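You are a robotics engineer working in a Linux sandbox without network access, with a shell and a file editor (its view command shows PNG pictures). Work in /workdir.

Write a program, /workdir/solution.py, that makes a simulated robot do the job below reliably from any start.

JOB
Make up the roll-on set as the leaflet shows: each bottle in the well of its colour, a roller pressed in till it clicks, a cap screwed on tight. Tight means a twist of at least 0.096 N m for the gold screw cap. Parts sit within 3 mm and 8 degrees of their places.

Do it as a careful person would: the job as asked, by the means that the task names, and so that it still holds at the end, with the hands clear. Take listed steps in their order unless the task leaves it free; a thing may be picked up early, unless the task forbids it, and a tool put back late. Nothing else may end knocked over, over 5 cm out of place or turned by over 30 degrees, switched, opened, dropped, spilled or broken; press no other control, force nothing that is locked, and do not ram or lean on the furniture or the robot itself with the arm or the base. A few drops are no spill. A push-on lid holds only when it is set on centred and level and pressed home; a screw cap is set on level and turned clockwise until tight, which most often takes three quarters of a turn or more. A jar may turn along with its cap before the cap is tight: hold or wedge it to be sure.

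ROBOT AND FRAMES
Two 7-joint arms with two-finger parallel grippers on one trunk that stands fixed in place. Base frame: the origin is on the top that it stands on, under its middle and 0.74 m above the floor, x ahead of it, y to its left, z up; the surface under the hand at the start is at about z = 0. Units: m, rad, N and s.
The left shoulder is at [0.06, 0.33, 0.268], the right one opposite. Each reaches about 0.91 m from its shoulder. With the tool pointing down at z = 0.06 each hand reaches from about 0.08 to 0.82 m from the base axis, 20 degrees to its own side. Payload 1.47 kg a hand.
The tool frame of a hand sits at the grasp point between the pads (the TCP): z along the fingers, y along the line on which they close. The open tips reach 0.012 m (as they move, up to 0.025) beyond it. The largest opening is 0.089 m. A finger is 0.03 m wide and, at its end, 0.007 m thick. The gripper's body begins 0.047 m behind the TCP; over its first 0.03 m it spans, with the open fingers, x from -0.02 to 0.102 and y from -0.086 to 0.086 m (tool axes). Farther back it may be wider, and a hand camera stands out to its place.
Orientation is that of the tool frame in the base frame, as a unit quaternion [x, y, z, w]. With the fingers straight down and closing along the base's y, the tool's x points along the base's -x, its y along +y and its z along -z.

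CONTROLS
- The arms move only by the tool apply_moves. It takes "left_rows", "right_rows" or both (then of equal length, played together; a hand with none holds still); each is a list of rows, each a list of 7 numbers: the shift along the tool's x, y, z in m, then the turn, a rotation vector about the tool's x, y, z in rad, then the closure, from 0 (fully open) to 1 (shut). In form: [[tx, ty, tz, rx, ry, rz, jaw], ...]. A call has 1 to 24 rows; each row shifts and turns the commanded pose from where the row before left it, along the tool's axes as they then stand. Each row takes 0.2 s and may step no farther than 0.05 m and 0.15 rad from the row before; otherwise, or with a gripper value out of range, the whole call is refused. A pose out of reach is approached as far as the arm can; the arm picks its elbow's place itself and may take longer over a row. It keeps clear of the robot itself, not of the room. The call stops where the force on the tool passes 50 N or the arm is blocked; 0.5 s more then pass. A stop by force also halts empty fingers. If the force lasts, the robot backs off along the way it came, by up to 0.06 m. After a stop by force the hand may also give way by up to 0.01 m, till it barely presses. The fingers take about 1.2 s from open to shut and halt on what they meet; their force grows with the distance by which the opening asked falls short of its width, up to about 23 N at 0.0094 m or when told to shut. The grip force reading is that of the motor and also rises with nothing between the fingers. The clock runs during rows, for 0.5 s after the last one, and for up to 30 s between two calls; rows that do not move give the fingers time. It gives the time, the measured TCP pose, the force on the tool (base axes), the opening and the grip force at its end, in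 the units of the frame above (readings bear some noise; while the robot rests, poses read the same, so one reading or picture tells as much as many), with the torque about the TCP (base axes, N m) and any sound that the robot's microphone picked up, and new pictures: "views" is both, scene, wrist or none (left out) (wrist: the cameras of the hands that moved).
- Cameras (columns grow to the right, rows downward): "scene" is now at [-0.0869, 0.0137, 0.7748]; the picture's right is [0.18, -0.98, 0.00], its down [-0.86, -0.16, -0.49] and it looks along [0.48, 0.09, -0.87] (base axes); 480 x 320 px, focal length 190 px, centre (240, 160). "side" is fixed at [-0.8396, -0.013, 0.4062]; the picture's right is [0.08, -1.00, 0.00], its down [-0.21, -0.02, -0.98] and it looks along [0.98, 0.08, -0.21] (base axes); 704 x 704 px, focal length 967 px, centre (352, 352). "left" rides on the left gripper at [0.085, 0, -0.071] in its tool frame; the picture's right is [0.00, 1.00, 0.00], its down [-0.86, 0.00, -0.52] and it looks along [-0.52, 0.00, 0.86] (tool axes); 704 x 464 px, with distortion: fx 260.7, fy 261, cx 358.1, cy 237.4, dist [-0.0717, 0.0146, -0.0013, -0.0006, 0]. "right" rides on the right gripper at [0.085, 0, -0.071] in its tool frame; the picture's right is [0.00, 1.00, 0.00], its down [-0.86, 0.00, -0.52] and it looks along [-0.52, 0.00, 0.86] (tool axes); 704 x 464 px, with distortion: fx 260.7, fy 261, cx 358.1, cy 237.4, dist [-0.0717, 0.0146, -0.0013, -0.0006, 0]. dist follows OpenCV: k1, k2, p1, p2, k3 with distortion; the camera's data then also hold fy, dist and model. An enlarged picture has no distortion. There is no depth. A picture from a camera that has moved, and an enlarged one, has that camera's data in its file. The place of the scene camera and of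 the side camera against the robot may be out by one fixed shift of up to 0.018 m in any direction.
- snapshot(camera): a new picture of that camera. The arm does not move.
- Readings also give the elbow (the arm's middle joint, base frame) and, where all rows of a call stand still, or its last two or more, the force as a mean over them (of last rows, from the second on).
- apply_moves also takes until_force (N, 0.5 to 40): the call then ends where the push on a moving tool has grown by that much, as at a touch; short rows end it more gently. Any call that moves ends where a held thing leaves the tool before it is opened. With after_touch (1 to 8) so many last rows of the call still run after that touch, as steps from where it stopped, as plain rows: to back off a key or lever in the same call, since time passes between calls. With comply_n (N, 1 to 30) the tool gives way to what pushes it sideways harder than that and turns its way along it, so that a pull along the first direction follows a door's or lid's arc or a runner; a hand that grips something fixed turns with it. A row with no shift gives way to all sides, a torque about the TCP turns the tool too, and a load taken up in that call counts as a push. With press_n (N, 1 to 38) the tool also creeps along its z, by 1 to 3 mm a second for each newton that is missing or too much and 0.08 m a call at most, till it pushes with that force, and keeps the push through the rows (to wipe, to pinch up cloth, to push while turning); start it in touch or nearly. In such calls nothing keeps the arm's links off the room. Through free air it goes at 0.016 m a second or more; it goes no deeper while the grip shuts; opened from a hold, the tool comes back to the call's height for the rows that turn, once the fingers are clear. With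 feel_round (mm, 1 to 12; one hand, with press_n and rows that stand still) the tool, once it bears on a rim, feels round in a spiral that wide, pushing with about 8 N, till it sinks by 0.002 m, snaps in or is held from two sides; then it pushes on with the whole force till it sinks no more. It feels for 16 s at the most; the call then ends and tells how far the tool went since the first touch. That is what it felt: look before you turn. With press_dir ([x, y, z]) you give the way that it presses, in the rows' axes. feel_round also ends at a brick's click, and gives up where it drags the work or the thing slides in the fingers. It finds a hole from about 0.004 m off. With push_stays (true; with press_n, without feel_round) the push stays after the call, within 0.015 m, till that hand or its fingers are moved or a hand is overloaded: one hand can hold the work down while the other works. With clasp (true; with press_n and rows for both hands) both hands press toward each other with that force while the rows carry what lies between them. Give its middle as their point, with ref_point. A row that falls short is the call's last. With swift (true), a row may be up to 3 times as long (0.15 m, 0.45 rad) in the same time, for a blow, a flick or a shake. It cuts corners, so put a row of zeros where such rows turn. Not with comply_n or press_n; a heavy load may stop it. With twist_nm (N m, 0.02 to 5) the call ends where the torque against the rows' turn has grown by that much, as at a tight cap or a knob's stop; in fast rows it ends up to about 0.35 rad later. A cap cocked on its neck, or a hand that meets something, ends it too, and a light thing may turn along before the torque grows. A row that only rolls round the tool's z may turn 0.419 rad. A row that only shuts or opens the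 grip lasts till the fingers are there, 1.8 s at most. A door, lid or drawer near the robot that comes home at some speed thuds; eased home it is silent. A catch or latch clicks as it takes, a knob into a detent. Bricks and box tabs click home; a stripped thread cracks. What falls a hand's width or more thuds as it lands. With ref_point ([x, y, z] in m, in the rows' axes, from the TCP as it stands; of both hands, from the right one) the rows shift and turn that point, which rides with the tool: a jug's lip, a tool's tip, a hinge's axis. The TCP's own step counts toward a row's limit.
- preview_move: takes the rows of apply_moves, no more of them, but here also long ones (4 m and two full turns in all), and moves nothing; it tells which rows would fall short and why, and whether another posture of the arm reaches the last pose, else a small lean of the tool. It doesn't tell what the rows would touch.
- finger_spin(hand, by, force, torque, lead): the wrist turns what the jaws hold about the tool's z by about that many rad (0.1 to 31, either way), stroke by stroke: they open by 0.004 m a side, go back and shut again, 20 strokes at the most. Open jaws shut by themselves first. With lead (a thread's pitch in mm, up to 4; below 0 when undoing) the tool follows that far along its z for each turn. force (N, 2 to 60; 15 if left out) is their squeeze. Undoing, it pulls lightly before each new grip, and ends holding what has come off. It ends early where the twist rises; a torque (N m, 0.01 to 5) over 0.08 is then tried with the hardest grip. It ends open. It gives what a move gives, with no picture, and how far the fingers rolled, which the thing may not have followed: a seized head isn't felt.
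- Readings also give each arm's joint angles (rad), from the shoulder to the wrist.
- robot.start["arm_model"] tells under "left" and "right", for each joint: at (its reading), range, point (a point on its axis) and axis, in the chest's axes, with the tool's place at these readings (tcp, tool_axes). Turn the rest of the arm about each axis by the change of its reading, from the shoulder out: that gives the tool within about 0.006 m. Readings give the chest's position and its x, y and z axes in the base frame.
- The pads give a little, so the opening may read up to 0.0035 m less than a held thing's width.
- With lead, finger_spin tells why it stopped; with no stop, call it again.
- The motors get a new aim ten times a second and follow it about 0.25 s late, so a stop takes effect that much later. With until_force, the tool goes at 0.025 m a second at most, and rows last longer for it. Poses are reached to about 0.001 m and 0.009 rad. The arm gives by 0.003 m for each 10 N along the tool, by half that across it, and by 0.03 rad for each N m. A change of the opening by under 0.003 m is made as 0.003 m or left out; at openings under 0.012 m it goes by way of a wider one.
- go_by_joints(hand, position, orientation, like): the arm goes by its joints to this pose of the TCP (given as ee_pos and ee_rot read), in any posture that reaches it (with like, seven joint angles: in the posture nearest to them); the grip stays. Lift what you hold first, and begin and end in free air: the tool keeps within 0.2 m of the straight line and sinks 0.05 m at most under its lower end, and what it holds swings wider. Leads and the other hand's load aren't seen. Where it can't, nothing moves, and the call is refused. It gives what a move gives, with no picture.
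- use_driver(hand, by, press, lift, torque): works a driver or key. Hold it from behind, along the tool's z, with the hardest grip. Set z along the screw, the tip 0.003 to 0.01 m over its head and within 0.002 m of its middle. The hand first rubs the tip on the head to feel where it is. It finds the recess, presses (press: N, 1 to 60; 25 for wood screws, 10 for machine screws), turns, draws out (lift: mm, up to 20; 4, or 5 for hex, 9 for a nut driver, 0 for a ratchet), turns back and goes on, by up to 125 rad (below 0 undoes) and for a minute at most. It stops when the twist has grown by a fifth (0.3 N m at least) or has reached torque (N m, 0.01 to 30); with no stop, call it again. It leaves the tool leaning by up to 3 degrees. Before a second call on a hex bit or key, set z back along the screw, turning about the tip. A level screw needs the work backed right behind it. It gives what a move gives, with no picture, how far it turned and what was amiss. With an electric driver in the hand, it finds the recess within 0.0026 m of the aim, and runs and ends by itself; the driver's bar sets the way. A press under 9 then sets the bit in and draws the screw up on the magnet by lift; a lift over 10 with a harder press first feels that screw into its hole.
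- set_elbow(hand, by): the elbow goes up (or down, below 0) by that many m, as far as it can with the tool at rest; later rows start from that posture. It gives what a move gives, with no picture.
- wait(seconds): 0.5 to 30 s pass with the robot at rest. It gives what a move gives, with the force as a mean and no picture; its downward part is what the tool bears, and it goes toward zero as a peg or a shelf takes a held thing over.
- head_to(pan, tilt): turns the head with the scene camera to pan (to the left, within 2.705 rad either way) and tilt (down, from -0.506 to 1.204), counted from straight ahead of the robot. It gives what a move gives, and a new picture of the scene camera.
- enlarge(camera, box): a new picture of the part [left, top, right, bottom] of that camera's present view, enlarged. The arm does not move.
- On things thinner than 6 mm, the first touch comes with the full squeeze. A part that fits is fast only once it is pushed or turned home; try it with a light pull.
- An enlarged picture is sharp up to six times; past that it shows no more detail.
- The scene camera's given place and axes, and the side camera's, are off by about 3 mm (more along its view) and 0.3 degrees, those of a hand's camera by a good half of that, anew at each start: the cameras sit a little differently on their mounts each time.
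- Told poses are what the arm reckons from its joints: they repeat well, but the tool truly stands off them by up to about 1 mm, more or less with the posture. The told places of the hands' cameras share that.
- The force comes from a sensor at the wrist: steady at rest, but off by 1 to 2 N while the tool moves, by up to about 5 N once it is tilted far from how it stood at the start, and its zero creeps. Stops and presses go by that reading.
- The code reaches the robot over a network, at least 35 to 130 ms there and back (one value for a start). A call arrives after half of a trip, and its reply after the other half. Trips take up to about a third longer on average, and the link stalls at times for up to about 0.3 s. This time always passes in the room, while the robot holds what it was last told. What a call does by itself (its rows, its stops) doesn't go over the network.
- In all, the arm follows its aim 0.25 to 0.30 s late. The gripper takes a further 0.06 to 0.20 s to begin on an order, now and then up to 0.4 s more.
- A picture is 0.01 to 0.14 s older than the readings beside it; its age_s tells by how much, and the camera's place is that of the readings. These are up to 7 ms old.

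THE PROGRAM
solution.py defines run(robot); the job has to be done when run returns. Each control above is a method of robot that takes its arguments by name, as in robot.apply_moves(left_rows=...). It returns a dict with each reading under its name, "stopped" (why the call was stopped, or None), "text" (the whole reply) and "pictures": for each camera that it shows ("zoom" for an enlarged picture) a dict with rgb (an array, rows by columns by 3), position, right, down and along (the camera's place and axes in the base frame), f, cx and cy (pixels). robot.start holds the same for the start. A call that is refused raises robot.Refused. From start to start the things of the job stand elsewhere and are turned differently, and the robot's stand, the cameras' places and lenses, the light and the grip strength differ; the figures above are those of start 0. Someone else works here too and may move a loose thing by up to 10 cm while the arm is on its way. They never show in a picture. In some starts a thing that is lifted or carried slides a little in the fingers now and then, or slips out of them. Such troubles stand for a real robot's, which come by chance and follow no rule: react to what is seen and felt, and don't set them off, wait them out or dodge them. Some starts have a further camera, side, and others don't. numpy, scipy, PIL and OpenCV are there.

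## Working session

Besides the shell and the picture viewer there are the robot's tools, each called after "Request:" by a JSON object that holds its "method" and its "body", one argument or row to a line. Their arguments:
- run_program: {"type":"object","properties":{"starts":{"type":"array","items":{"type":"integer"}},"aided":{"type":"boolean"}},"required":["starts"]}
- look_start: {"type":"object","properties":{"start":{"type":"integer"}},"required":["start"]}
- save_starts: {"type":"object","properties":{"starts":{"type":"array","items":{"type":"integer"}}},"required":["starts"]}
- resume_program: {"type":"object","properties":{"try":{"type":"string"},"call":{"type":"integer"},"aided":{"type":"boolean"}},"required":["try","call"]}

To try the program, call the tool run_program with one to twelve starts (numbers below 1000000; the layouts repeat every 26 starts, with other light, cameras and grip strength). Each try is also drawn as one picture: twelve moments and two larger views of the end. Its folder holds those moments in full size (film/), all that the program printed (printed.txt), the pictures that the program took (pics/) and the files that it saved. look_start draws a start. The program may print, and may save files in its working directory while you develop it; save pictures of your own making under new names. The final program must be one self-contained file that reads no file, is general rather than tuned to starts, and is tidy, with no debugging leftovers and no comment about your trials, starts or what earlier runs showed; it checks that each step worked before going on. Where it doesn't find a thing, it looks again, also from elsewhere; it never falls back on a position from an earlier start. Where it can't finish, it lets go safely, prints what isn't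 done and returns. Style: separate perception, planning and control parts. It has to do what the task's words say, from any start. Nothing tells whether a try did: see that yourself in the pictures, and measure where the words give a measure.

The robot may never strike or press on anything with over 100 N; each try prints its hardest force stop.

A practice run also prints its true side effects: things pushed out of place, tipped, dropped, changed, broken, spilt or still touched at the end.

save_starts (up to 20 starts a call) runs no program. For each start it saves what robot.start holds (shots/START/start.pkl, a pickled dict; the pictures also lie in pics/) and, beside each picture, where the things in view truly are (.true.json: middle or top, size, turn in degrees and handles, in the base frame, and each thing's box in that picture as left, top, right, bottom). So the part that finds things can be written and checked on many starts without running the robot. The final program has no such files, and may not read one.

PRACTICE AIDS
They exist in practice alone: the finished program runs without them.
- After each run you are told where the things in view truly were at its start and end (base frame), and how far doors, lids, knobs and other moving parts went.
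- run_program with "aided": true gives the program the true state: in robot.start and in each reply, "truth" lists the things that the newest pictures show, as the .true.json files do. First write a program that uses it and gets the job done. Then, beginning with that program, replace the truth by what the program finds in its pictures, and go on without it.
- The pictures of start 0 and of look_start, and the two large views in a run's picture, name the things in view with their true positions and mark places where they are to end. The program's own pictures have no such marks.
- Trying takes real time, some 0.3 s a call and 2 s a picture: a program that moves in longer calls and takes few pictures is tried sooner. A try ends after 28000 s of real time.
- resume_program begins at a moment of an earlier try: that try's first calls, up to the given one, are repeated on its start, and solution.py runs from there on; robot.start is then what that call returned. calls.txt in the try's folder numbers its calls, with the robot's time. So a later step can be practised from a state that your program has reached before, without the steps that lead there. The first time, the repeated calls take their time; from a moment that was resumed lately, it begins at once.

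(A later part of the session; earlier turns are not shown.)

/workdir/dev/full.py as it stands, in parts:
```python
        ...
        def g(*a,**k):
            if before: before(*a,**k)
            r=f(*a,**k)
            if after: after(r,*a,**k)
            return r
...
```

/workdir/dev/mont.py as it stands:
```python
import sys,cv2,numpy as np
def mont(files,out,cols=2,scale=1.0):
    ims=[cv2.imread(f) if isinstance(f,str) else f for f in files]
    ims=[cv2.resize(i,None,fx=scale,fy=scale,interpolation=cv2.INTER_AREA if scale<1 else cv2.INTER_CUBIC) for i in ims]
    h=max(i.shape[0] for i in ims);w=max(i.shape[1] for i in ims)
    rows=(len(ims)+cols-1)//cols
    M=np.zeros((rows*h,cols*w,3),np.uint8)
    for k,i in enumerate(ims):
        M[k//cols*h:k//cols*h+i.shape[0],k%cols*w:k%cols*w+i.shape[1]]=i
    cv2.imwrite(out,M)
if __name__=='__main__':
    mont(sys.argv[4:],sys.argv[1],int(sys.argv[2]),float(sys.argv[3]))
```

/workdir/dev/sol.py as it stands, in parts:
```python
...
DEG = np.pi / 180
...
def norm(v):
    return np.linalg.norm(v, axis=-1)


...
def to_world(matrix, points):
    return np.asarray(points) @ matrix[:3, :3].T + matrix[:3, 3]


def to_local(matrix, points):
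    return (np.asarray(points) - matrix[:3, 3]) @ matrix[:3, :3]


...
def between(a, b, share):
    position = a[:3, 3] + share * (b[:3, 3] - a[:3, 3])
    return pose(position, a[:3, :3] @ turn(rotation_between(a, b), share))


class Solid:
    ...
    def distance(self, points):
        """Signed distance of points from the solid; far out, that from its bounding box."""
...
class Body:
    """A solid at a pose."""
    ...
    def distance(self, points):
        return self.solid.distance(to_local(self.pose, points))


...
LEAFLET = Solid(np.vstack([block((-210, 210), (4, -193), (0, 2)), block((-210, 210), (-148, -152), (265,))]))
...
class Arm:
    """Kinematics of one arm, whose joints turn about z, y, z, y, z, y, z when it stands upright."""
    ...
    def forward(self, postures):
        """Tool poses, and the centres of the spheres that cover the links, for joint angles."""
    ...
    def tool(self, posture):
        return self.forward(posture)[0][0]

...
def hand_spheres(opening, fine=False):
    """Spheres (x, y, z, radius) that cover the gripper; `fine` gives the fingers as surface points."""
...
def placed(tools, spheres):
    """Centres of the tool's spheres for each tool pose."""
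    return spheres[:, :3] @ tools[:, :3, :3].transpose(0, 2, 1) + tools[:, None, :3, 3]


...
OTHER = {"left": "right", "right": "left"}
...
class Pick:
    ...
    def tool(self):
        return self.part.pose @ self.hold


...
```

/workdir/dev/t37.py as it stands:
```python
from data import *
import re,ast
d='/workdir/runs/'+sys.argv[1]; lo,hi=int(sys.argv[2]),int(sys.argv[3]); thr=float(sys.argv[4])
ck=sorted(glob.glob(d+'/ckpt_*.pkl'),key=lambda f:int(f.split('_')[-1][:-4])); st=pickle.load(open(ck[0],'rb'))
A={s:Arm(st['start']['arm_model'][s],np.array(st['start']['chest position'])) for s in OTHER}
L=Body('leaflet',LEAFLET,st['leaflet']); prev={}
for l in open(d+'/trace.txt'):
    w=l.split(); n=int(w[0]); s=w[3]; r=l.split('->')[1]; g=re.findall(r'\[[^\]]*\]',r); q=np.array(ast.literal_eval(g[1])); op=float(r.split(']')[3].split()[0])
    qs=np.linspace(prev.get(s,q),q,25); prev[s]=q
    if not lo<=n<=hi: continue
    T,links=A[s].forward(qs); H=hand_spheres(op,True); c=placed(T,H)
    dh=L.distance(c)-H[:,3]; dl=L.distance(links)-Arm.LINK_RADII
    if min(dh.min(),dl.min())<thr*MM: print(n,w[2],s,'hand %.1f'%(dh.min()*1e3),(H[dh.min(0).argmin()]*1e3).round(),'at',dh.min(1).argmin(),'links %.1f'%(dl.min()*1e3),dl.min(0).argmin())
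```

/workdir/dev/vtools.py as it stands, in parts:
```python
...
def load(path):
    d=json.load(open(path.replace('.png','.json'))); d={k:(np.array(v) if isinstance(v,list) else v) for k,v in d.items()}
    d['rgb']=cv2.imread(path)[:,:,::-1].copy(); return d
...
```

```bash
cd /workdir/dev; export OMP_NUM_THREADS=1 OPENBLAS_NUM_THREADS=1; cat ev.sh; ./ev.sh 047_start75 220 | grep -v "refused" | head -70; python t37.py 047_start75 0 600 6
```

```text
#!/bin/bash
# usage: ev.sh run_start  -> condensed events
grep -v "checkpoint\|press \|held \|lined\|snap\|taken\|twist True\|rose to the torque\|stopped in row.*FORCE" /workdir/runs/$1/events.txt | sed -E "s/surveyed.*/surveyed/; s/ 'attempt',//" | cut -c1-${2:-170}
#55 t22 r97 surveyed
#55 t22 r97 STEP seat_bottle red
#55 t22 r97  pick red bottle right pass [0.393 0.008 0.014] tilt 90 flat 1 cost 2.0 open 40 pitch 90 lean 0 back 0.08 
#85 t85 r198 STEP seat_bottle green
#85 t85 r199  pick green bottle right pass [ 0.198 -0.183  0.014] tilt 90 flat 1 cost 2.4 open 40 pitch 105 lean 15 back 0.08 
#116 t150 r295 STEP seat_bottle blue
#116 t150 r295  pick blue bottle left pass [0.321 0.315 0.014] tilt 90 flat 1 cost 1.2 open 40 pitch 90 lean 0 back 0.08 
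#124 t162 r307   MISSED 0.0401
#124 t162 r307 SETBACK the left hand missed the blue bottle ['attempt', 'seat_bottle', 'set_in', 'fetch', 'take_up']
#168 t192 r367 surveyed
#168 t192 r367 STEP seat_bottle blue
#168 t192 r367  pick blue bottle right pass [0.255 0.283 0.014] tilt 90 flat 1 cost 1.3 open 40 pitch 90 lean 0 back 0.08 
#198 t249 r449 STEP seat_bottle purple
#198 t249 r449  pick purple bottle left fit [0.495 0.212 0.042] tilt 0 flat 1 cost 0.1 open 40 pitch 0 lean 0 back 0.08 
#215 t279 r493 STEP press_roller red
#215 t279 r493  pick pale roller left pass [ 0.351 -0.01   0.009] tilt 100 flat 1 cost 1.2 open 27 pitch 90 lean 10 back 0.08 
#249 t337 r589 STEP press_roller green
#249 t337 r589  pick pale roller right pass [ 0.2   -0.02   0.018] tilt 100 flat 1 cost 1.3 open 27 pitch 90 lean 10 back 0.08 
#284 t395 r678 STEP press_roller blue
#284 t395 r678  pick pale roller left pass [0.563 0.467 0.009] tilt 101 flat 1 cost 1.6 open 27 pitch 90 lean 11 back 0.08 
#319 t455 r763 STEP press_roller purple
#319 t455 r774  pick pale roller left pass [0.1   0.025 0.009] tilt 100 flat 1 cost 3.2 open 22 pitch 90 lean 18 back 0.08 
#319 t455 r774   HEAD -1.32
#358 t538 r885 STEP screw_cap red
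#358 t538 r885  pick gold cap right pass [ 0.194 -0.084  0.022] tilt 90 flat 1 cost 1.4 open 38 pitch 90 lean 0 back 0.08 
#358 t538 r885   HEAD 0.04
#390 t658 r1070    spin 12.427 [ 0.1  1.1 -9.5]
#396 t665 r1087 STEP screw_cap green
#396 t665 r1087  pick gold cap left pass [0.575 0.367 0.022] tilt 90 flat 1 cost 1.2 open 38 pitch 90 lean 0 back 0.08 
#427 t771 r1277    spin 12.636 [ 1.1  0.4 -7.1]
#432 t777 r1287 STEP screw_cap blue
#432 t777 r1288  pick gold cap left pass [0.649 0.253 0.013] tilt 90 flat 1 cost 2.1 open 38 pitch 90 lean 0 back 0.08 
#464 t899 r1500    spin 12.357 [ 0.7  0.3 -6.4]
#469 t905 r1512 STEP screw_cap purple
#469 t905 r1514  pick gold cap right pass [ 0.103 -0.059  0.022] tilt 90 flat 1 cost 3.0 open 38 pitch 90 lean 15 back 0.08 
#469 t905 r1514   HEAD 1.05
#503 t1020 r1689    spin 12.584 [-0.4  0.3 -4.8]
#509 t1031 r1705 END
```

```bash
cd /workdir/dev; ./ev.sh 047_start93 200 | awk -F'[# ]' '$2>440' | uniq -f3 -c | cut -c5- | head -90
```

```text
  1 #462 t775 r1279    spin 12.13 [ 0.4  0.6 -7.6]
  1 #467 t780 r1289 STEP screw_cap green
  1 #467 t780 r1290  pick gold cap right pass [ 0.13  -0.143  0.024] tilt 94 flat 0 cost 1.5 open 38 pitch 90 lean 14 back 0.08 
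  1 #496 t882 r1488    spin 12.444 [  1.1  -0.3 -10.3]
  1 #501 t888 r1498 STEP screw_cap blue
  1 #501 t888 r1498  pick gold cap left pass [0.571 0.2   0.022] tilt 90 flat 1 cost 1.4 open 38 pitch 90 lean 0 back 0.08 
  5 #521 t920 r1553   refused go_by_joints it found no way there; nothing moved
  1 #533 t999 r1665    spin 12.287 [ 0.5 -0.  -6.1]
  1 #539 t1005 r1674 STEP screw_cap purple
  1 #539 t1005 r1684  pick gold cap right shift [ 0.055 -0.202  0.016] tilt 180 flat 1 cost 6.0 open 38 pitch 165 lean 15 back 0.08 
 15 #542 t1023 r1701   refused go_by_joints it found no way there; nothing moved
  1 #561 t1061 r1754  pick gold cap right shift [ 0.055 -0.202  0.016] tilt 180 flat 1 cost 6.7 open 33 pitch 165 lean 15 back 0.08 
  1 #562 t1072 r1789  pick gold cap right push [ 0.055 -0.202  0.016] tilt 180 flat 1 cost 8.4 open 0 pitch 145 lean 35 back 0.08 [-0.061  0.035  0.   ]
  1 #582 t1128 r1844 surveyed
  1 #582 t1128 r1849  pick gold cap right pass [ 0.    -0.168  0.016] tilt 180 flat 1 cost 2.6 open 38 pitch 180 lean 0 back 0.08 
  2 #584 t1145 r1877  pick gold cap right pass [ 0.    -0.168  0.016] tilt 180 flat 1 cost 2.7 open 38 pitch 180 lean 0 back 0.08 
  1 #586 t1172 r1921  pick gold cap right pass [ 0.    -0.168  0.016] tilt 180 flat 1 cost 5.2 open 38 pitch 180 lean 0 back 0.08 
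  1 #587 t1189 r1950  pick gold cap right pass [ 0.    -0.168  0.016] tilt 180 flat 1 cost 5.4 open 38 pitch 180 lean 0 back 0.08 
  1 #588 t1208 r1985  pick gold cap right shift [ 0.    -0.168  0.016] tilt 180 flat 1 cost 5.7 open 38 pitch 180 lean 0 back 0.08 
  1 #589 t1230 r2018  pick gold cap right pass [ 0.    -0.168  0.016] tilt 180 flat 1 cost 5.7 open 38 pitch 180 lean 0 back 0.08 
  1 #613 t1286 r2087 surveyed
  1 #613 t1286 r2087 STEP screw_cap purple
  1 #613 t1286 r2101  pick gold cap right shift [ 0.    -0.168  0.016] tilt 180 flat 1 cost 5.7 open 38 pitch 180 lean 0 back 0.08 
  1 #615 t1315 r2142  pick gold cap right shift [ 0.    -0.168  0.016] tilt 180 flat 1 cost 5.9 open 38 pitch 180 lean 0 back 0.08 
  1 #616 t1330 r2172  pick gold cap right shift [ 0.    -0.168  0.016] tilt 180 flat 1 cost 6.2 open 38 pitch 180 lean 0 back 0.08 
  2 #617 t1350 r2213  pick gold cap right shift [ 0.    -0.168  0.016] tilt 180 flat 1 cost 7.5 open 38 pitch 180 lean 0 back 0.08 
  1 #619 t1409 r2321  pick gold cap right push [ 0.    -0.168  0.016] tilt 180 flat 1 cost 7.7 open 0 pitch 155 lean 25 back 0.08 [-0.022  0.013  0.   ]
  1 #642 t1488 r2404 surveyed
  1 #642 t1488 r2406  pick gold cap right pass [ 0.016 -0.092  0.016] tilt 180 flat 1 cost 2.8 open 38 pitch 165 lean 15 back 0.16 
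  2 #653 t1522 r2457   refused go_by_joints it found no way there; nothing moved
  1 #680 t1626 r2635    spin 12.339 [ 0.3 -0.1 -8.1]
  1 #686 t1635 r2648 END
```

```bash
cd /workdir/dev; ./ev.sh 047_start89 200 | awk -F'[# ]' '$2>230 && $2<560' | uniq -f3 -c | cut -c5- | head -90
```

```text
  1 #238 t342 r588 STEP press_roller blue
  1 #238 t342 r588  pick pale roller left pass [0.354 0.238 0.018] tilt 100 flat 1 cost 1.8 open 27 pitch 90 lean 18 back 0.08 
  2 #259 t378 r641   refused go_by_joints it found no way there; nothing moved
  1 #273 t400 r678 STEP press_roller purple
  1 #273 t400 r686  pick pale roller right push [0.42  0.09  0.009] tilt 100 flat 1 cost 9.7 open 0 pitch 100 lean 0 back 0.08 [-0.025 -0.025  0.   ]
  1 #293 t435 r730 surveyed
  1 #293 t435 r744  pick pale roller left push [0.399 0.067 0.009] tilt 100 flat 1 cost 9.7 open 0 pitch 100 lean 0 back 0.08 [0.018 0.018 0.   ]
  1 #314 t482 r802 surveyed
  1 #314 t482 r811  pick pale roller left push [0.413 0.082 0.009] tilt 100 flat 1 cost 9.6 open 0 pitch 100 lean 0 back 0.08 [-0.018 -0.018  0.   ]
  1 #335 t528 r868 surveyed
  1 #335 t528 r877  pick pale roller left push [0.399 0.067 0.009] tilt 100 flat 1 cost 9.9 open 0 pitch 100 lean 0 back 0.08 [-0.018 -0.018  0.   ]
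  1 #355 t571 r922 surveyed
  1 #355 t571 r931  pick pale roller right push [0.385 0.052 0.009] tilt 100 flat 1 cost 9.5 open 0 pitch 99 lean 20 back 0.08 [-0.018 -0.018  0.   ]
  1 #374 t610 r978 surveyed
  1 #374 t610 r987  pick pale roller right push [0.37  0.042 0.009] tilt 100 flat 1 cost 9.8 open 0 pitch 100 lean 0 back 0.08 [-0.025 -0.025  0.   ]
  1 #392 t650 r1030 surveyed
  1 #392 t650 r1039  pick pale roller left push [0.35  0.02  0.009] tilt 100 flat 1 cost 9.5 open 0 pitch 100 lean 0 back 0.08 [0.018 0.018 0.   ]
  1 #412 t694 r1101 surveyed
  1 #412 t694 r1107  pick pale roller right push [0.365 0.035 0.009] tilt 100 flat 1 cost 9.7 open 0 pitch 100 lean 0 back 0.08 [0.021 0.021 0.   ]
  1 #431 t730 r1161 surveyed
  1 #431 t730 r1167  pick pale roller left push [0.383 0.053 0.009] tilt 100 flat 1 cost 9.5 open 0 pitch 98 lean 20 back 0.08 [-0.018 -0.018  0.   ]
  1 #451 t772 r1225 surveyed
  1 #451 t772 r1232  pick pale roller right push [0.368 0.044 0.009] tilt 100 flat 1 cost 10.0 open 0 pitch 94 lean 20 back 0.08 [0.018 0.018 0.   ]
  1 #486 t820 r1314 surveyed
  1 #486 t820 r1314 STEP press_roller purple
  1 #486 t820 r1315  pick pale roller left shift [ 0.35  -0.02   0.009] tilt 101 flat 1 cost 5.2 open 30 pitch 105 lean 4 back 0.08 
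  1 #494 t841 r1341  lay down pale roller
  1 #511 t866 r1383 surveyed
  1 #511 t866 r1383  pick pale roller left pass [0.264 0.271 0.009] tilt 100 flat 1 cost 2.2 open 27 pitch 90 lean 10 back 0.08 
  3 #521 t884 r1405   refused go_by_joints it found no way there; nothing moved
  1 #550 t928 r1489 STEP screw_cap red
  1 #550 t928 r1489  pick gold cap left pass [0.657 0.461 0.013] tilt 90 flat 1 cost 1.4 open 38 pitch 90 lean 0 back 0.08 
```

```bash
cd /workdir/dev; export OMP_NUM_THREADS=1 OPENBLAS_NUM_THREADS=1; python - <<'E'
from data import *
d='/workdir/runs/047_start75'
for f in sorted(glob.glob(d+'/ckpt_*.pkl'),key=lambda f:int(f.split('_')[-1][:-4])):
    st=pickle.load(open(f,'rb')); L=st['leaflet']; print(f.split('/')[-1],to_world(L,(0,-0.0965,0)),np.arctan2(L[1,0],L[0,0])/DEG)
E
python t37.py 047_start75 0 600 25; ls ../runs/047_start75/film
```

```text
ckpt_55.pkl [ 0.5183 -0.0667 -0.    ] 50.200124056893564
ckpt_85.pkl [ 0.5183 -0.0667 -0.    ] 50.200124056893564
ckpt_116.pkl [ 0.5183 -0.0667 -0.    ] 50.200124056893564
ckpt_168.pkl [ 0.5179 -0.0657  0.    ] 50.25235491832215
ckpt_198.pkl [ 0.5179 -0.0657  0.    ] 50.25235491832215
ckpt_215.pkl [ 0.5179 -0.0657  0.    ] 50.25235491832215
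ckpt_249.pkl [ 0.5179 -0.0657  0.    ] 50.25235491832215
ckpt_284.pkl [ 0.5179 -0.0657  0.    ] 50.25235491832215
ckpt_319.pkl [ 0.5179 -0.0657  0.    ] 50.25235491832215
ckpt_358.pkl [ 0.5179 -0.0657  0.    ] 50.25235491832215
ckpt_396.pkl [ 0.5179 -0.0657  0.    ] 50.25235491832215
ckpt_432.pkl [ 0.5179 -0.0657  0.    ] 50.25235491832215
ckpt_469.pkl [ 0.5179 -0.0657  0.    ] 50.25235491832215
220 apply_moves left hand 24.4 [ 15. -21.  23.   0.] at 24 links 110.6 7
442 go_by_joints left hand 19.4 [ 89.   0. -79.  22.] at 14 links 116.0 9
00_0s.png
01_35s.png
02_62s.png
03_109s.png
04_162s.png
05_232s.png
06_291s.png
07_401s.png
08_526s.png
09_771s.png
10_899s.png
11_1031s.png
```

```bash
cd /workdir/dev; python mont.py m1.png 3 0.8 ../runs/047_start75/film/{05,06,07,08,09,10}*.png; python -c "
import cv2;print(cv2.imread('m1.png').shape)"; awk '$1>=436 && $1<=452' ../runs/047_start75/trace.txt | cut -c1-330
```

```text
(640, 1536, 3)
436 786.8 apply_moves left {'left_rows': [0.0011, -0.0005, 0.03, -0.0, 0.0003, -0.0038, 2, 0.57]} -> [0.6305, 0.2458, 0.0801] [-0.012, 0.534, 0.182, 1.765, -0.117, 0.855, -2.562] [-0.3, 0.7, -0.1] 0.0391 
437 789.5 apply_moves left {'left_rows': [-0.0, -0.0, 0.05, 0.0, 0.0, 0.0, 3, 0.57], 'until_force': 4} -> [0.6297, 0.2458, 0.0302] [-0.007, 0.623, 0.173, 1.784, -0.141, 0.749, -2.546] [-0.1, 0.3, -0.3] 0.0391 
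438 791.2 apply_moves left {'left_rows': [0.0, 0.0, 0.0, 0.0, 0.0, 0.0, 1, 1.0]} -> [0.6297, 0.2457, 0.0304] [-0.007, 0.621, 0.173, 1.784, -0.141, 0.749, -2.546] [0.0, 0.2, -0.2] 0.0252 
439 793.3 apply_moves left {'left_rows': [-0.0, -0.0, -0.08, 0.0, 0.0, 0.0, 7, 1.0]} -> [0.6296, 0.2457, 0.11] [-0.03, 0.485, 0.204, 1.747, -0.113, 0.922, -2.562] [0.0, 0.3, -0.6] 0.0252 
440 794.2 apply_moves right {'right_rows': [0.0, 0.0, 0.0, 0.0, 0.0, 0.0, 1, 0.59]} -> [0.317, 0.1115, 0.1733] [0.787, 0.204, 0.271, 1.958, -0.061, 0.997, 1.002] [-0.4, 0.7, -0.6] 0.0377 
441 800.3 go_by_joints right {'position': [0.32, -0.18, 0.33], 'like': [1.029, -0.664, -0.354, 2.287, -0.216, 1.49, -2.902]} -> [0.3197, -0.1805, 0.3296] [1.03, -0.663, -0.354, 2.286, -0.216, 1.492, -2.901] [-0.2, 0.8, -0.5] 0.0377 
442 805.3 go_by_joints left {'position': [0.424, 0.064, 0.11], 'like': [0.231, 0.262, 0.08, 2.19, 0.865, 1.093, 0.782]} -> [0.4238, 0.0633, 0.1098] [0.223, 0.264, 0.089, 2.189, 0.864, 1.093, 0.782] [0.1, 0.0, -0.7] 0.0252 
443 809.4 go_by_joints right {'position': [0.317, 0.035, 0.306], 'like': [0.991, -0.405, -0.252, 2.419, 0.783, 0.825, -0.081]} -> [0.3172, 0.0356, 0.3056] [1.0, -0.405, -0.26, 2.421, 0.784, 0.822, -0.086] [0.2, 0.9, -0.2] 0.0377 
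444 813.5 go_by_joints right {'position': [0.404, -0.02, 0.168], 'like': [0.952, -0.147, -0.149, 2.552, 1.783, 0.159, 2.738]} -> [0.4042, -0.0201, 0.1677] [0.923, -0.148, -0.122, 2.555, 1.772, 0.162, 2.749] [0.2, 1.5, -0.6] 0.0377 
446 814.8 apply_moves right {'right_rows': [0.0246, 0.0005, 0.0298, 0.0104, -0.0186, -0.0, 2, 0.59]} -> [0.3941, 0.0108, 0.1471] [0.939, -0.028, -0.058, 2.454, 2.108, 0.113, 2.478] [0.1, 1.3, -0.9] 0.0377 
448 816.0 apply_moves right {'right_rows': [0.0001, 0.0002, -0.0002, -0.0002, -0.001, 0.0, 1, 0.59]} -> [0.3939, 0.0105, 0.1469] [0.939, -0.03, -0.059, 2.456, 2.103, 0.115, 2.484] [0.4, 1.4, -0.7] 0.0377 
449 817.7 apply_moves right {'right_rows': [0.0, -0.0, 0.025, 0.0, 0.0, 0.0, 1, 0.59], 'until_force': 4} -> [0.4028, 0.0261, 0.1285] [0.934, 0.072, -0.063, 2.382, 2.227, 0.138, 2.356] [0.3, 1.2, -0.6] 0.0377 
450 819.2 apply_moves right {'right_rows': [0.0, 0.0, 0.0, 0.0, 0.0, 0.0, 1, 1.0]} -> [0.4031, 0.0258, 0.1285] [0.934, 0.072, -0.063, 2.382, 2.225, 0.138, 2.358] [0.1, 0.9, -0.5] 0.0252 
451 820.3 apply_moves left {'left_rows': [0.0, 0.0, 0.0, 0.0, 0.0, 0.0, 1, 0.59]} -> [0.4241, 0.0634, 0.1099] [0.223, 0.265, 0.087, 2.187, 0.862, 1.093, 0.78] [0.2, 0.0, -0.4] 0.036 
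452 821.6 apply_moves left {'left_rows': [-0.0, 0.0, -0.055, 0.0, 0.0, 0.0, 3, 0.59]} -> [0.4429, 0.0974, 0.1491] [0.169, 0.213, 0.044, 2.128, 0.787, 1.223, 0.813] [0.1, -0.1, -0.3] 0.036 
```

View /workdir/dev/m1.png

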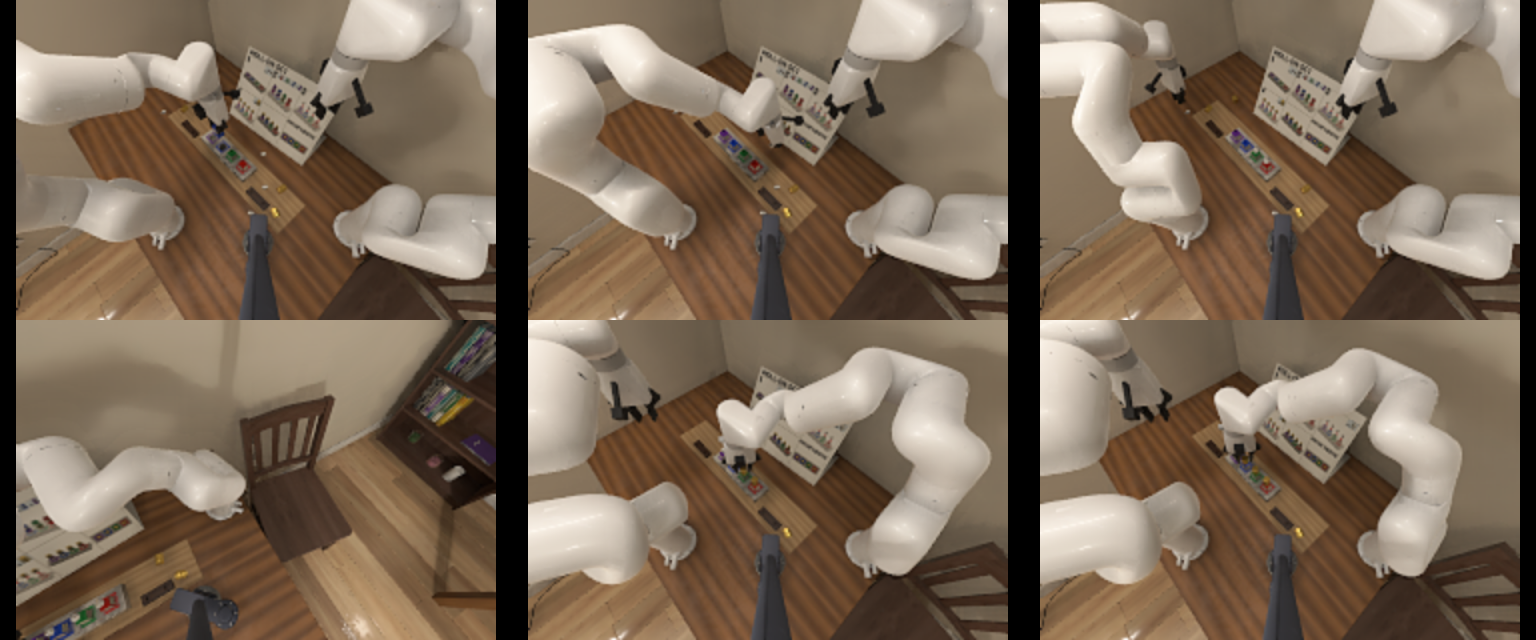

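```bash
cd /workdir/dev; export OMP_NUM_THREADS=1 OPENBLAS_NUM_THREADS=1; python - <<'E'
from data import *
d='/workdir/runs/047_start75'
st=pickle.load(open(d+'/ckpt_432.pkl','rb'))
A=Arm(st['start']['arm_model']['left'],np.array(st['start']['chest position'])); L=Body('leaflet',LEAFLET,st['leaflet'])
a=np.array([-0.03, 0.485, 0.204, 1.747, -0.113, 0.922, -2.562]); b=np.array([0.223, 0.264, 0.089, 2.189, 0.864, 1.093, 0.782])
H=hand_spheres(0.025,True)
print('rows: share of q1-6; cols: share of q7')
for s in np.linspace(0,1,11):
    q=np.tile(a+s*(b-a),(11,1)); q[:,6]=np.linspace(a[6],b[6],11)
    T,_=A.forward(q); g=(L.distance(placed(T,H))-H[:,3]).min(1); print(round(s,1),(g*1e3).round(),to_local(L.pose,T[0,:3,3]).round(3))
print('cartesian')
Ta,Tb=A.tool(a),A.tool(b)
for s in np.linspace(0,1,11):
    T=between(Ta,Tb,s)[None]; print(round(s,1),((L.distance(placed(T,H))-H[:,3]).min()*1e3).round(),to_local(L.pose,T[0,:3,3]).round(3))
E
grep -n "" ../runs/047_start75/calls.txt | sed -n 440,448p | cut -c1-300
```

```text
rows: share of q1-6; cols: share of q7
0.0 [61. 66. 72. 47. 27. 43. 64. 60. 50. 57. 63.] [0.311 0.017 0.111]
0.1 [39. 51. 57. 48. 28. 23. 49. 48. 47. 40. 49.] [0.281 0.021 0.105]
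0.2 [38. 32. 37. 36. 29. 15. 32. 40. 36. 37. 34.] [0.251 0.026 0.1  ]
0.3 [38. 34. 34. 38. 31. 16. 13. 41. 39. 38. 36.] [0.222 0.031 0.097]
0.4 [41. 37. 37. 41. 34. 19. 12. 21. 42. 41. 39.] [0.193 0.036 0.095]
0.5 [45. 40. 40. 45. 36. 22. 15. 17. 27. 45. 42.] [0.165 0.04  0.095]
0.6 [49. 44. 44. 49. 40. 25. 19. 21. 31. 49. 46.] [0.137 0.045 0.096]
0.7 [54. 48. 48. 53. 43. 29. 22. 25. 35. 53. 50.] [0.111 0.049 0.098]
0.8 [58. 53. 53. 58. 47. 33. 27. 29. 40. 58. 54.] [0.086 0.053 0.101]
0.9 [63. 57. 57. 63. 51. 37. 31. 34. 45. 63. 59.] [0.061 0.056 0.105]
1.0 [67. 62. 62. 68. 56. 42. 36. 39. 51. 68. 64.] [0.039 0.059 0.11 ]
cartesian
0.0 61.0 [0.311 0.017 0.111]
0.1 50.0 [0.284 0.021 0.111]
0.2 40.0 [0.256 0.025 0.111]
0.3 46.0 [0.229 0.029 0.11 ]
0.4 51.0 [0.202 0.034 0.11 ]
0.5 51.0 [0.175 0.038 0.11 ]
0.6 53.0 [0.148 0.042 0.11 ]
0.7 57.0 [0.12  0.046 0.11 ]
0.8 61.0 [0.093 0.05  0.11 ]
0.9 65.0 [0.066 0.054 0.11 ]
1.0 64.0 [0.039 0.059 0.11 ]
440:440 794.2 s apply_moves
441:441 800.3 s go_by_joints
442:442 805.3 s go_by_joints
443:443 809.4 s go_by_joints
444:444 813.5 s go_by_joints
445:445 813.6 s enlarge
446:446 814.8 s apply_moves
447:447 815.0 s enlarge
448:448 816.0 s apply_moves
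```

```bash
cd /workdir/dev; python - <<'E'
import cv2,glob,numpy as np
ims=[cv2.imread(f) for f in sorted(glob.glob('../runs/047_start75/film/*.png'))]
print([i.shape for i in ims])
sel=[0,7,9,10,11]
out=[]
for i in sel:
    im=cv2.resize(ims[i],(480,320))[30:180,210:370]; im=cv2.resize(im,None,fx=3,fy=3,interpolation=cv2.INTER_CUBIC)
    for x in range(0,480,60): cv2.line(im,(x,0),(x,450),(0,255,0),1)
    for y in range(0,450,60): cv2.line(im,(0,y),(480,y),(0,255,0),1)
    out.append(im)
cv2.imwrite('m1.png',np.vstack([np.hstack(out[:3]),np.hstack(out[3:]+[out[0]*0])]))
E
awk '$1>=427 && $1<=464' ../runs/047_start75/trace.txt | grep go_by | cut -c1-330; ls ../runs/047_start75/pics | grep png | tail -22 | tr '\n' ' '
```

```text
[(400, 640, 3), (400, 640, 3), (400, 640, 3), (400, 640, 3), (400, 640, 3), (400, 640, 3), (400, 640, 3), (400, 640, 3), (400, 640, 3), (400, 640, 3), (400, 640, 3), (400, 640, 3)]
434 785.5 go_by_joints left {'position': [0.631, 0.246, 0.11], 'like': [0.001, 0.486, 0.168, 1.744, -0.099, 0.92, -2.578]} -> [0.6311, 0.2456, 0.1107] [-0.016, 0.487, 0.187, 1.74, -0.105, 0.923, -2.58] [0.1, 0.3, -0.3] 0.0391 
441 800.3 go_by_joints right {'position': [0.32, -0.18, 0.33], 'like': [1.029, -0.664, -0.354, 2.287, -0.216, 1.49, -2.902]} -> [0.3197, -0.1805, 0.3296] [1.03, -0.663, -0.354, 2.286, -0.216, 1.492, -2.901] [-0.2, 0.8, -0.5] 0.0377 
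442 805.3 go_by_joints left {'position': [0.424, 0.064, 0.11], 'like': [0.231, 0.262, 0.08, 2.19, 0.865, 1.093, 0.782]} -> [0.4238, 0.0633, 0.1098] [0.223, 0.264, 0.089, 2.189, 0.864, 1.093, 0.782] [0.1, 0.0, -0.7] 0.0252 
443 809.4 go_by_joints right {'position': [0.317, 0.035, 0.306], 'like': [0.991, -0.405, -0.252, 2.419, 0.783, 0.825, -0.081]} -> [0.3172, 0.0356, 0.3056] [1.0, -0.405, -0.26, 2.421, 0.784, 0.822, -0.086] [0.2, 0.9, -0.2] 0.0377 
444 813.5 go_by_joints right {'position': [0.404, -0.02, 0.168], 'like': [0.952, -0.147, -0.149, 2.552, 1.783, 0.159, 2.738]} -> [0.4042, -0.0201, 0.1677] [0.923, -0.148, -0.122, 2.555, 1.772, 0.162, 2.749] [0.2, 1.5, -0.6] 0.0377 
453 824.9 go_by_joints left {'position': [0.355, 0.278, 0.33], 'like': [-0.331, -0.665, 0.354, 2.288, 0.216, 1.49, 2.902]} -> [0.355, 0.2785, 0.3307] [-0.344, -0.668, 0.36, 2.286, 0.222, 1.492, 2.89] [0.2, 0.2, -0.6] 0.036 
454 826.4 go_by_joints left {'position': [0.355, 0.382, 0.33], 'like': [-0.68, -0.665, 0.354, 2.288, 0.216, 1.49, 2.902]} -> [0.3558, 0.3826, 0.3303] [-0.688, -0.663, 0.356, 2.285, 0.22, 1.492, 2.897] [0.1, 0.3, -0.5] 0.036 
455 829.4 go_by_joints right {'position': [0.358, 0.195, 0.199], 'like': [1.008, 0.23, -0.07, 2.034, 1.129, 0.604, 2.068]} -> [0.3577, 0.1947, 0.1987] [0.969, 0.229, -0.024, 2.037, 1.119, 0.592, 2.077] [0.3, 1.1, -0.5] 0.0252 
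456 831.5 go_by_joints right {'position': [0.361, 0.157, 0.176], 'like': [1.081, 0.387, -0.076, 1.685, 0.033, 1.07, 1.778]} -> [0.3612, 0.1571, 0.1759] [1.093, 0.386, -0.087, 1.689, 0.035, 1.065, 1.773] [-0.5, 1.0, -0.6] 0.0252 
418_scene.png 421_zoom.png 430_zoom.png 432_zoom.png 442_zoom.png 443_zoom.png 459_zoom.png 467_zoom.png 469_zoom.png 483_zoom.png 484_zoom.png 499_zoom.png 510_zoom.png 512_zoom.png 523_zoom.png 524_zoom.png 538_scene.png 542_zoom.png 552_zoom.png 554_zoom.png 564_zoom.png 565_zoom.png 
```

View /workdir/dev/m1.png

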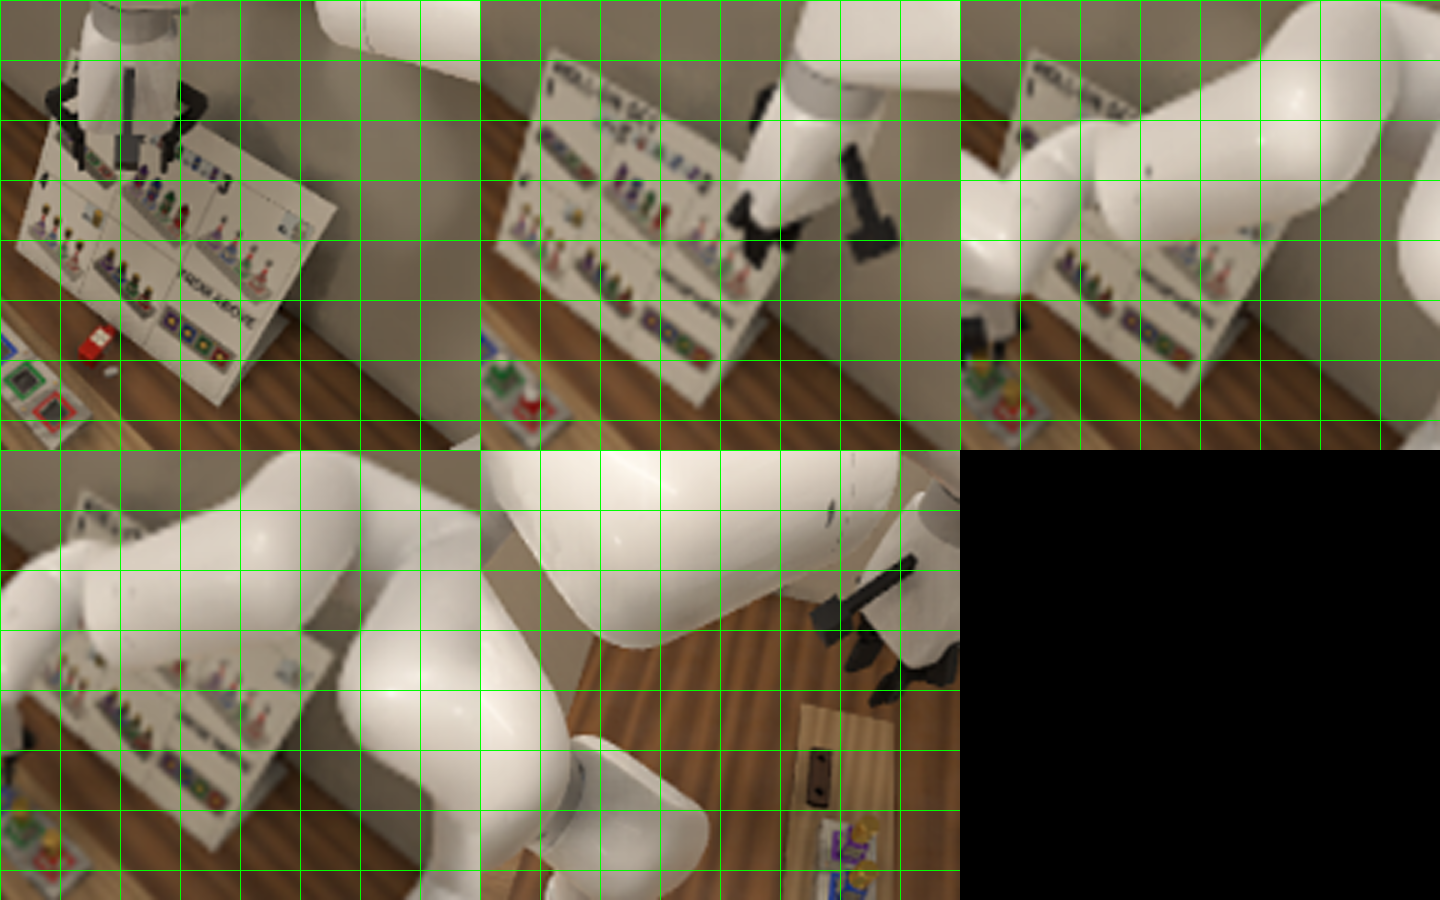

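```bash
cd /workdir/dev; export OMP_NUM_THREADS=1 OPENBLAS_NUM_THREADS=1; cat > t43.py <<'E'
from data import *
import re,ast
rows=[]
for d in sorted(glob.glob('/workdir/runs/047_*')):
    st=pickle.load(open(glob.glob(d+'/ckpt_*.pkl')[0],'rb'))
    A={s:Arm(st['start']['arm_model'][s],np.array(st['start']['chest position'])) for s in OTHER}
    prev={}; last=(0,0,'','')
    for l in open(d+'/trace.txt'):
        w=l.split(); n=int(w[0]); t=float(w[1]); s=w[3]; r=l.split('->')[1]; g=re.findall(r'\[[^\]]*\]',r); q=np.array(ast.literal_eval(g[1]))
        if w[2]=='go_by_joints' and s in prev and last[0]==n-1:
            T,_=A[s].forward(np.linspace(prev[s],q,20)); path=norm(np.diff(T[:,:3,3],axis=0)).sum()
            rows.append((d[-2:],n,s,t-last[1],last[2]=='go_by_joints' and last[3]==s,np.abs(q-prev[s]),path))
        prev[s]=q; last=(n,t,w[2],s)
pickle.dump(rows,open('durs.pkl','wb'))
im=np.full((800,1400,3),255,np.uint8)
for r in rows:
    cv2.circle(im,(int(r[5].max()*230),800-int(r[3]*70)),2,(0,0,255) if r[4] else (255,0,0) if r[5].argmax()==6 else (0,160,0),-1)
    if r[0]=='75' and 430<r[1]<460: cv2.putText(im,str(r[1]),(int(r[5].max()*230),800-int(r[3]*70)),0,0.6,(0,0,0),1); print(r)
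cv2.imwrite('m1.png',im); print(len(rows))
E
python t43.py
```

```text
('75', 434, 'left', 7.100000000000023, False, array([0.668, 1.148, 0.174, 0.543, 0.32 , 0.569, 5.482]), np.float64(0.4027455310109401))
('75', 441, 'right', 6.099999999999909, False, array([0.243, 0.867, 0.625, 0.328, 0.155, 0.495, 3.903]), np.float64(0.3453147474625194))
('75', 442, 'left', 5.0, False, array([0.253, 0.221, 0.115, 0.442, 0.977, 0.171, 3.344]), np.float64(0.27768729788383656))
('75', 443, 'right', 4.100000000000023, False, array([0.03 , 0.258, 0.094, 0.135, 1.   , 0.67 , 2.815]), np.float64(0.22489264408024853))
('75', 444, 'right', 4.100000000000023, True, array([0.077, 0.257, 0.138, 0.134, 0.988, 0.66 , 2.835]), np.float64(0.19659768276415396))
('75', 453, 'left', 3.2999999999999545, False, array([0.513, 0.881, 0.316, 0.158, 0.565, 0.269, 2.077]), np.float64(0.2783677814385293))
('75', 454, 'left', 1.5, True, array([0.344, 0.005, 0.004, 0.001, 0.002, 0.   , 0.007]), np.float64(0.10490091115415756))
('75', 455, 'right', 3.0, False, array([0.035, 0.157, 0.039, 0.345, 1.106, 0.454, 0.281]), np.float64(0.20037024198942777))
('75', 456, 'right', 2.1000000000000227, True, array([0.124, 0.157, 0.063, 0.348, 1.084, 0.473, 0.304]), np.float64(0.08766081230253532))
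1414
```

View /workdir/dev/m1.png

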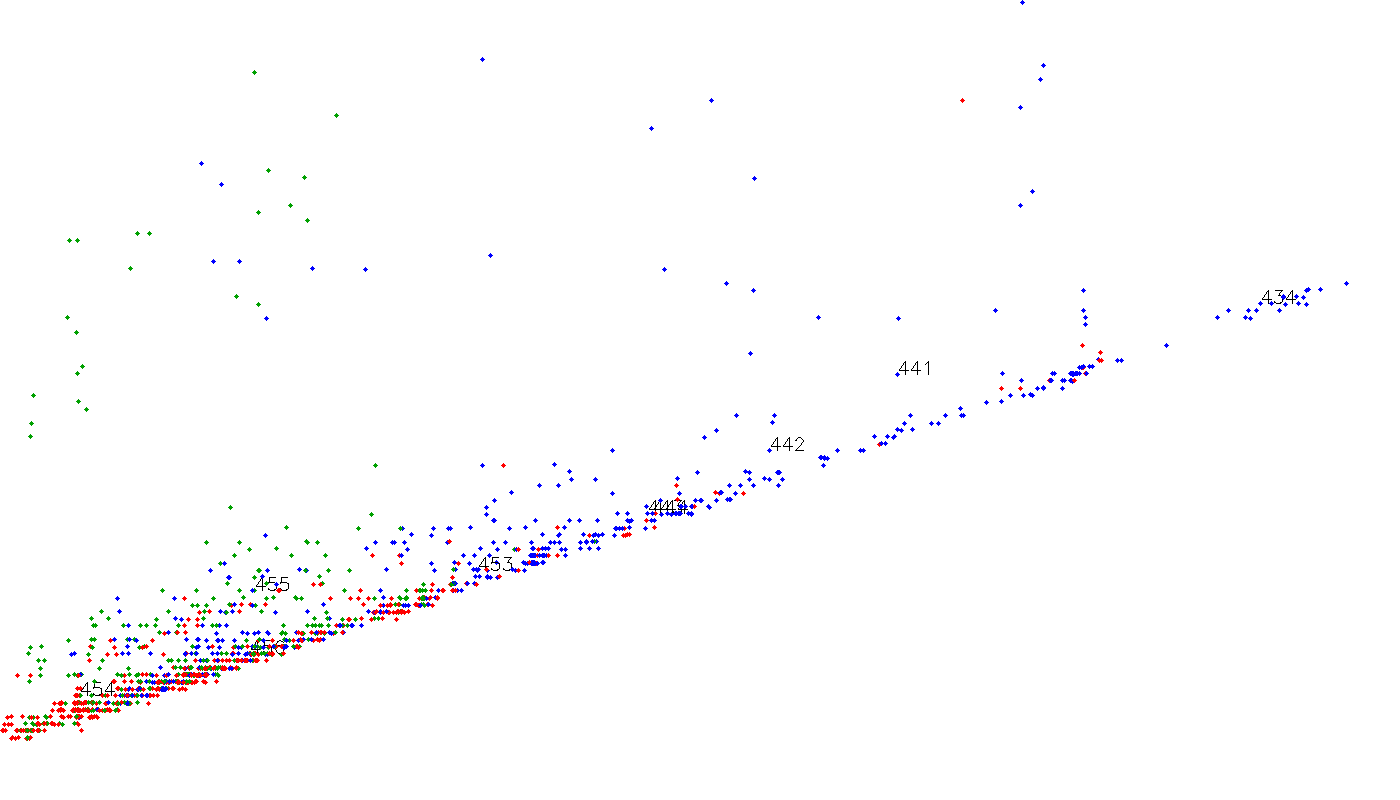

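```bash
cd /workdir/dev; export OMP_NUM_THREADS=1 OPENBLAS_NUM_THREADS=1; python t37.py 047_start75 425 466 90; cd ../runs/047_start75/pics; python /workdir/dev/mont.py /workdir/dev/m1.png 3 0.9 484_zoom.png 499_zoom.png 510_zoom.png 512_zoom.png 523_zoom.png 524_zoom.png; sed -n '425,466p' ../calls.txt | tr '\n' ';'
```

```text
434 go_by_joints left hand 61.5 [  0. -61. -48.  11.] at 24 links 115.6 9
436 apply_moves left hand 57.9 [  0. -28. -95.  30.] at 24 links 99.9 9
437 apply_moves left hand 57.3 [  0. -28. -95.  30.] at 24 links 75.2 9
438 apply_moves left hand 57.3 [  0. -28. -95.  30.] at 0 links 75.2 9
439 apply_moves left hand 57.5 [  0. -28. -95.  30.] at 0 links 75.7 9
442 go_by_joints left hand 19.4 [ 89.   0. -79.  22.] at 14 links 116.0 9
444 go_by_joints right hand 64.4 [-38.   0. -86.  22.] at 24 links 101.0 9
446 apply_moves right hand 64.4 [-38.   0. -86.  22.] at 0 links 101.0 9
448 apply_moves right hand 80.1 [-38.   0. -86.  22.] at 24 links 118.1 9
449 apply_moves right hand 73.0 [-38.   0. -86.  22.] at 24 links 111.1 9
450 apply_moves right hand 73.0 [-38.   0. -86.  22.] at 24 links 111.1 9
451 apply_moves left hand 61.6 [  0.  59. -47.  11.] at 24 links 143.3 9
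452 apply_moves left hand 61.6 [  0.  59. -47.  11.] at 0 links 110.3 7
453 go_by_joints left hand 87.4 [  0.  59. -47.  11.] at 0 links 111.6 7
455 go_by_joints right hand 73.0 [-38.   0. -86.  22.] at 0 links 111.1 9
425 711.2 s apply_moves;426 712.1 s apply_moves;427 771.2 s finger_spin;428 772.7 s apply_moves;429 773.6 s apply_moves;430 774.5 s apply_moves;431 775.6 s apply_moves;432 776.9 s apply_moves;433 778.4 s apply_moves;434 785.5 s go_by_joints;435 785.6 s enlarge;436 786.8 s apply_moves;437 789.5 s apply_moves;438 791.2 s apply_moves;439 793.3 s apply_moves;440 794.2 s apply_moves;441 800.3 s go_by_joints;442 805.3 s go_by_joints;443 809.4 s go_by_joints;444 813.5 s go_by_joints;445 813.6 s enlarge;446 814.8 s apply_moves;447 815.0 s enlarge;448 816.0 s apply_moves;449 817.7 s apply_moves;450 819.2 s apply_moves;451 820.3 s apply_moves;452 821.6 s apply_moves;453 824.9 s go_by_joints;454 826.4 s go_by_joints;455 829.4 s go_by_joints;456 831.5 s go_by_joints;457 831.6 s enlarge;458 831.9 s enlarge;459 833.3 s apply_moves;460 834.5 s apply_moves;461 838.0 s apply_moves;462 839.1 s apply_moves;463 840.0 s apply_moves;464 899.3 s finger_spin;465 900.8 s apply_moves;466 901.7 s apply_moves;
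```

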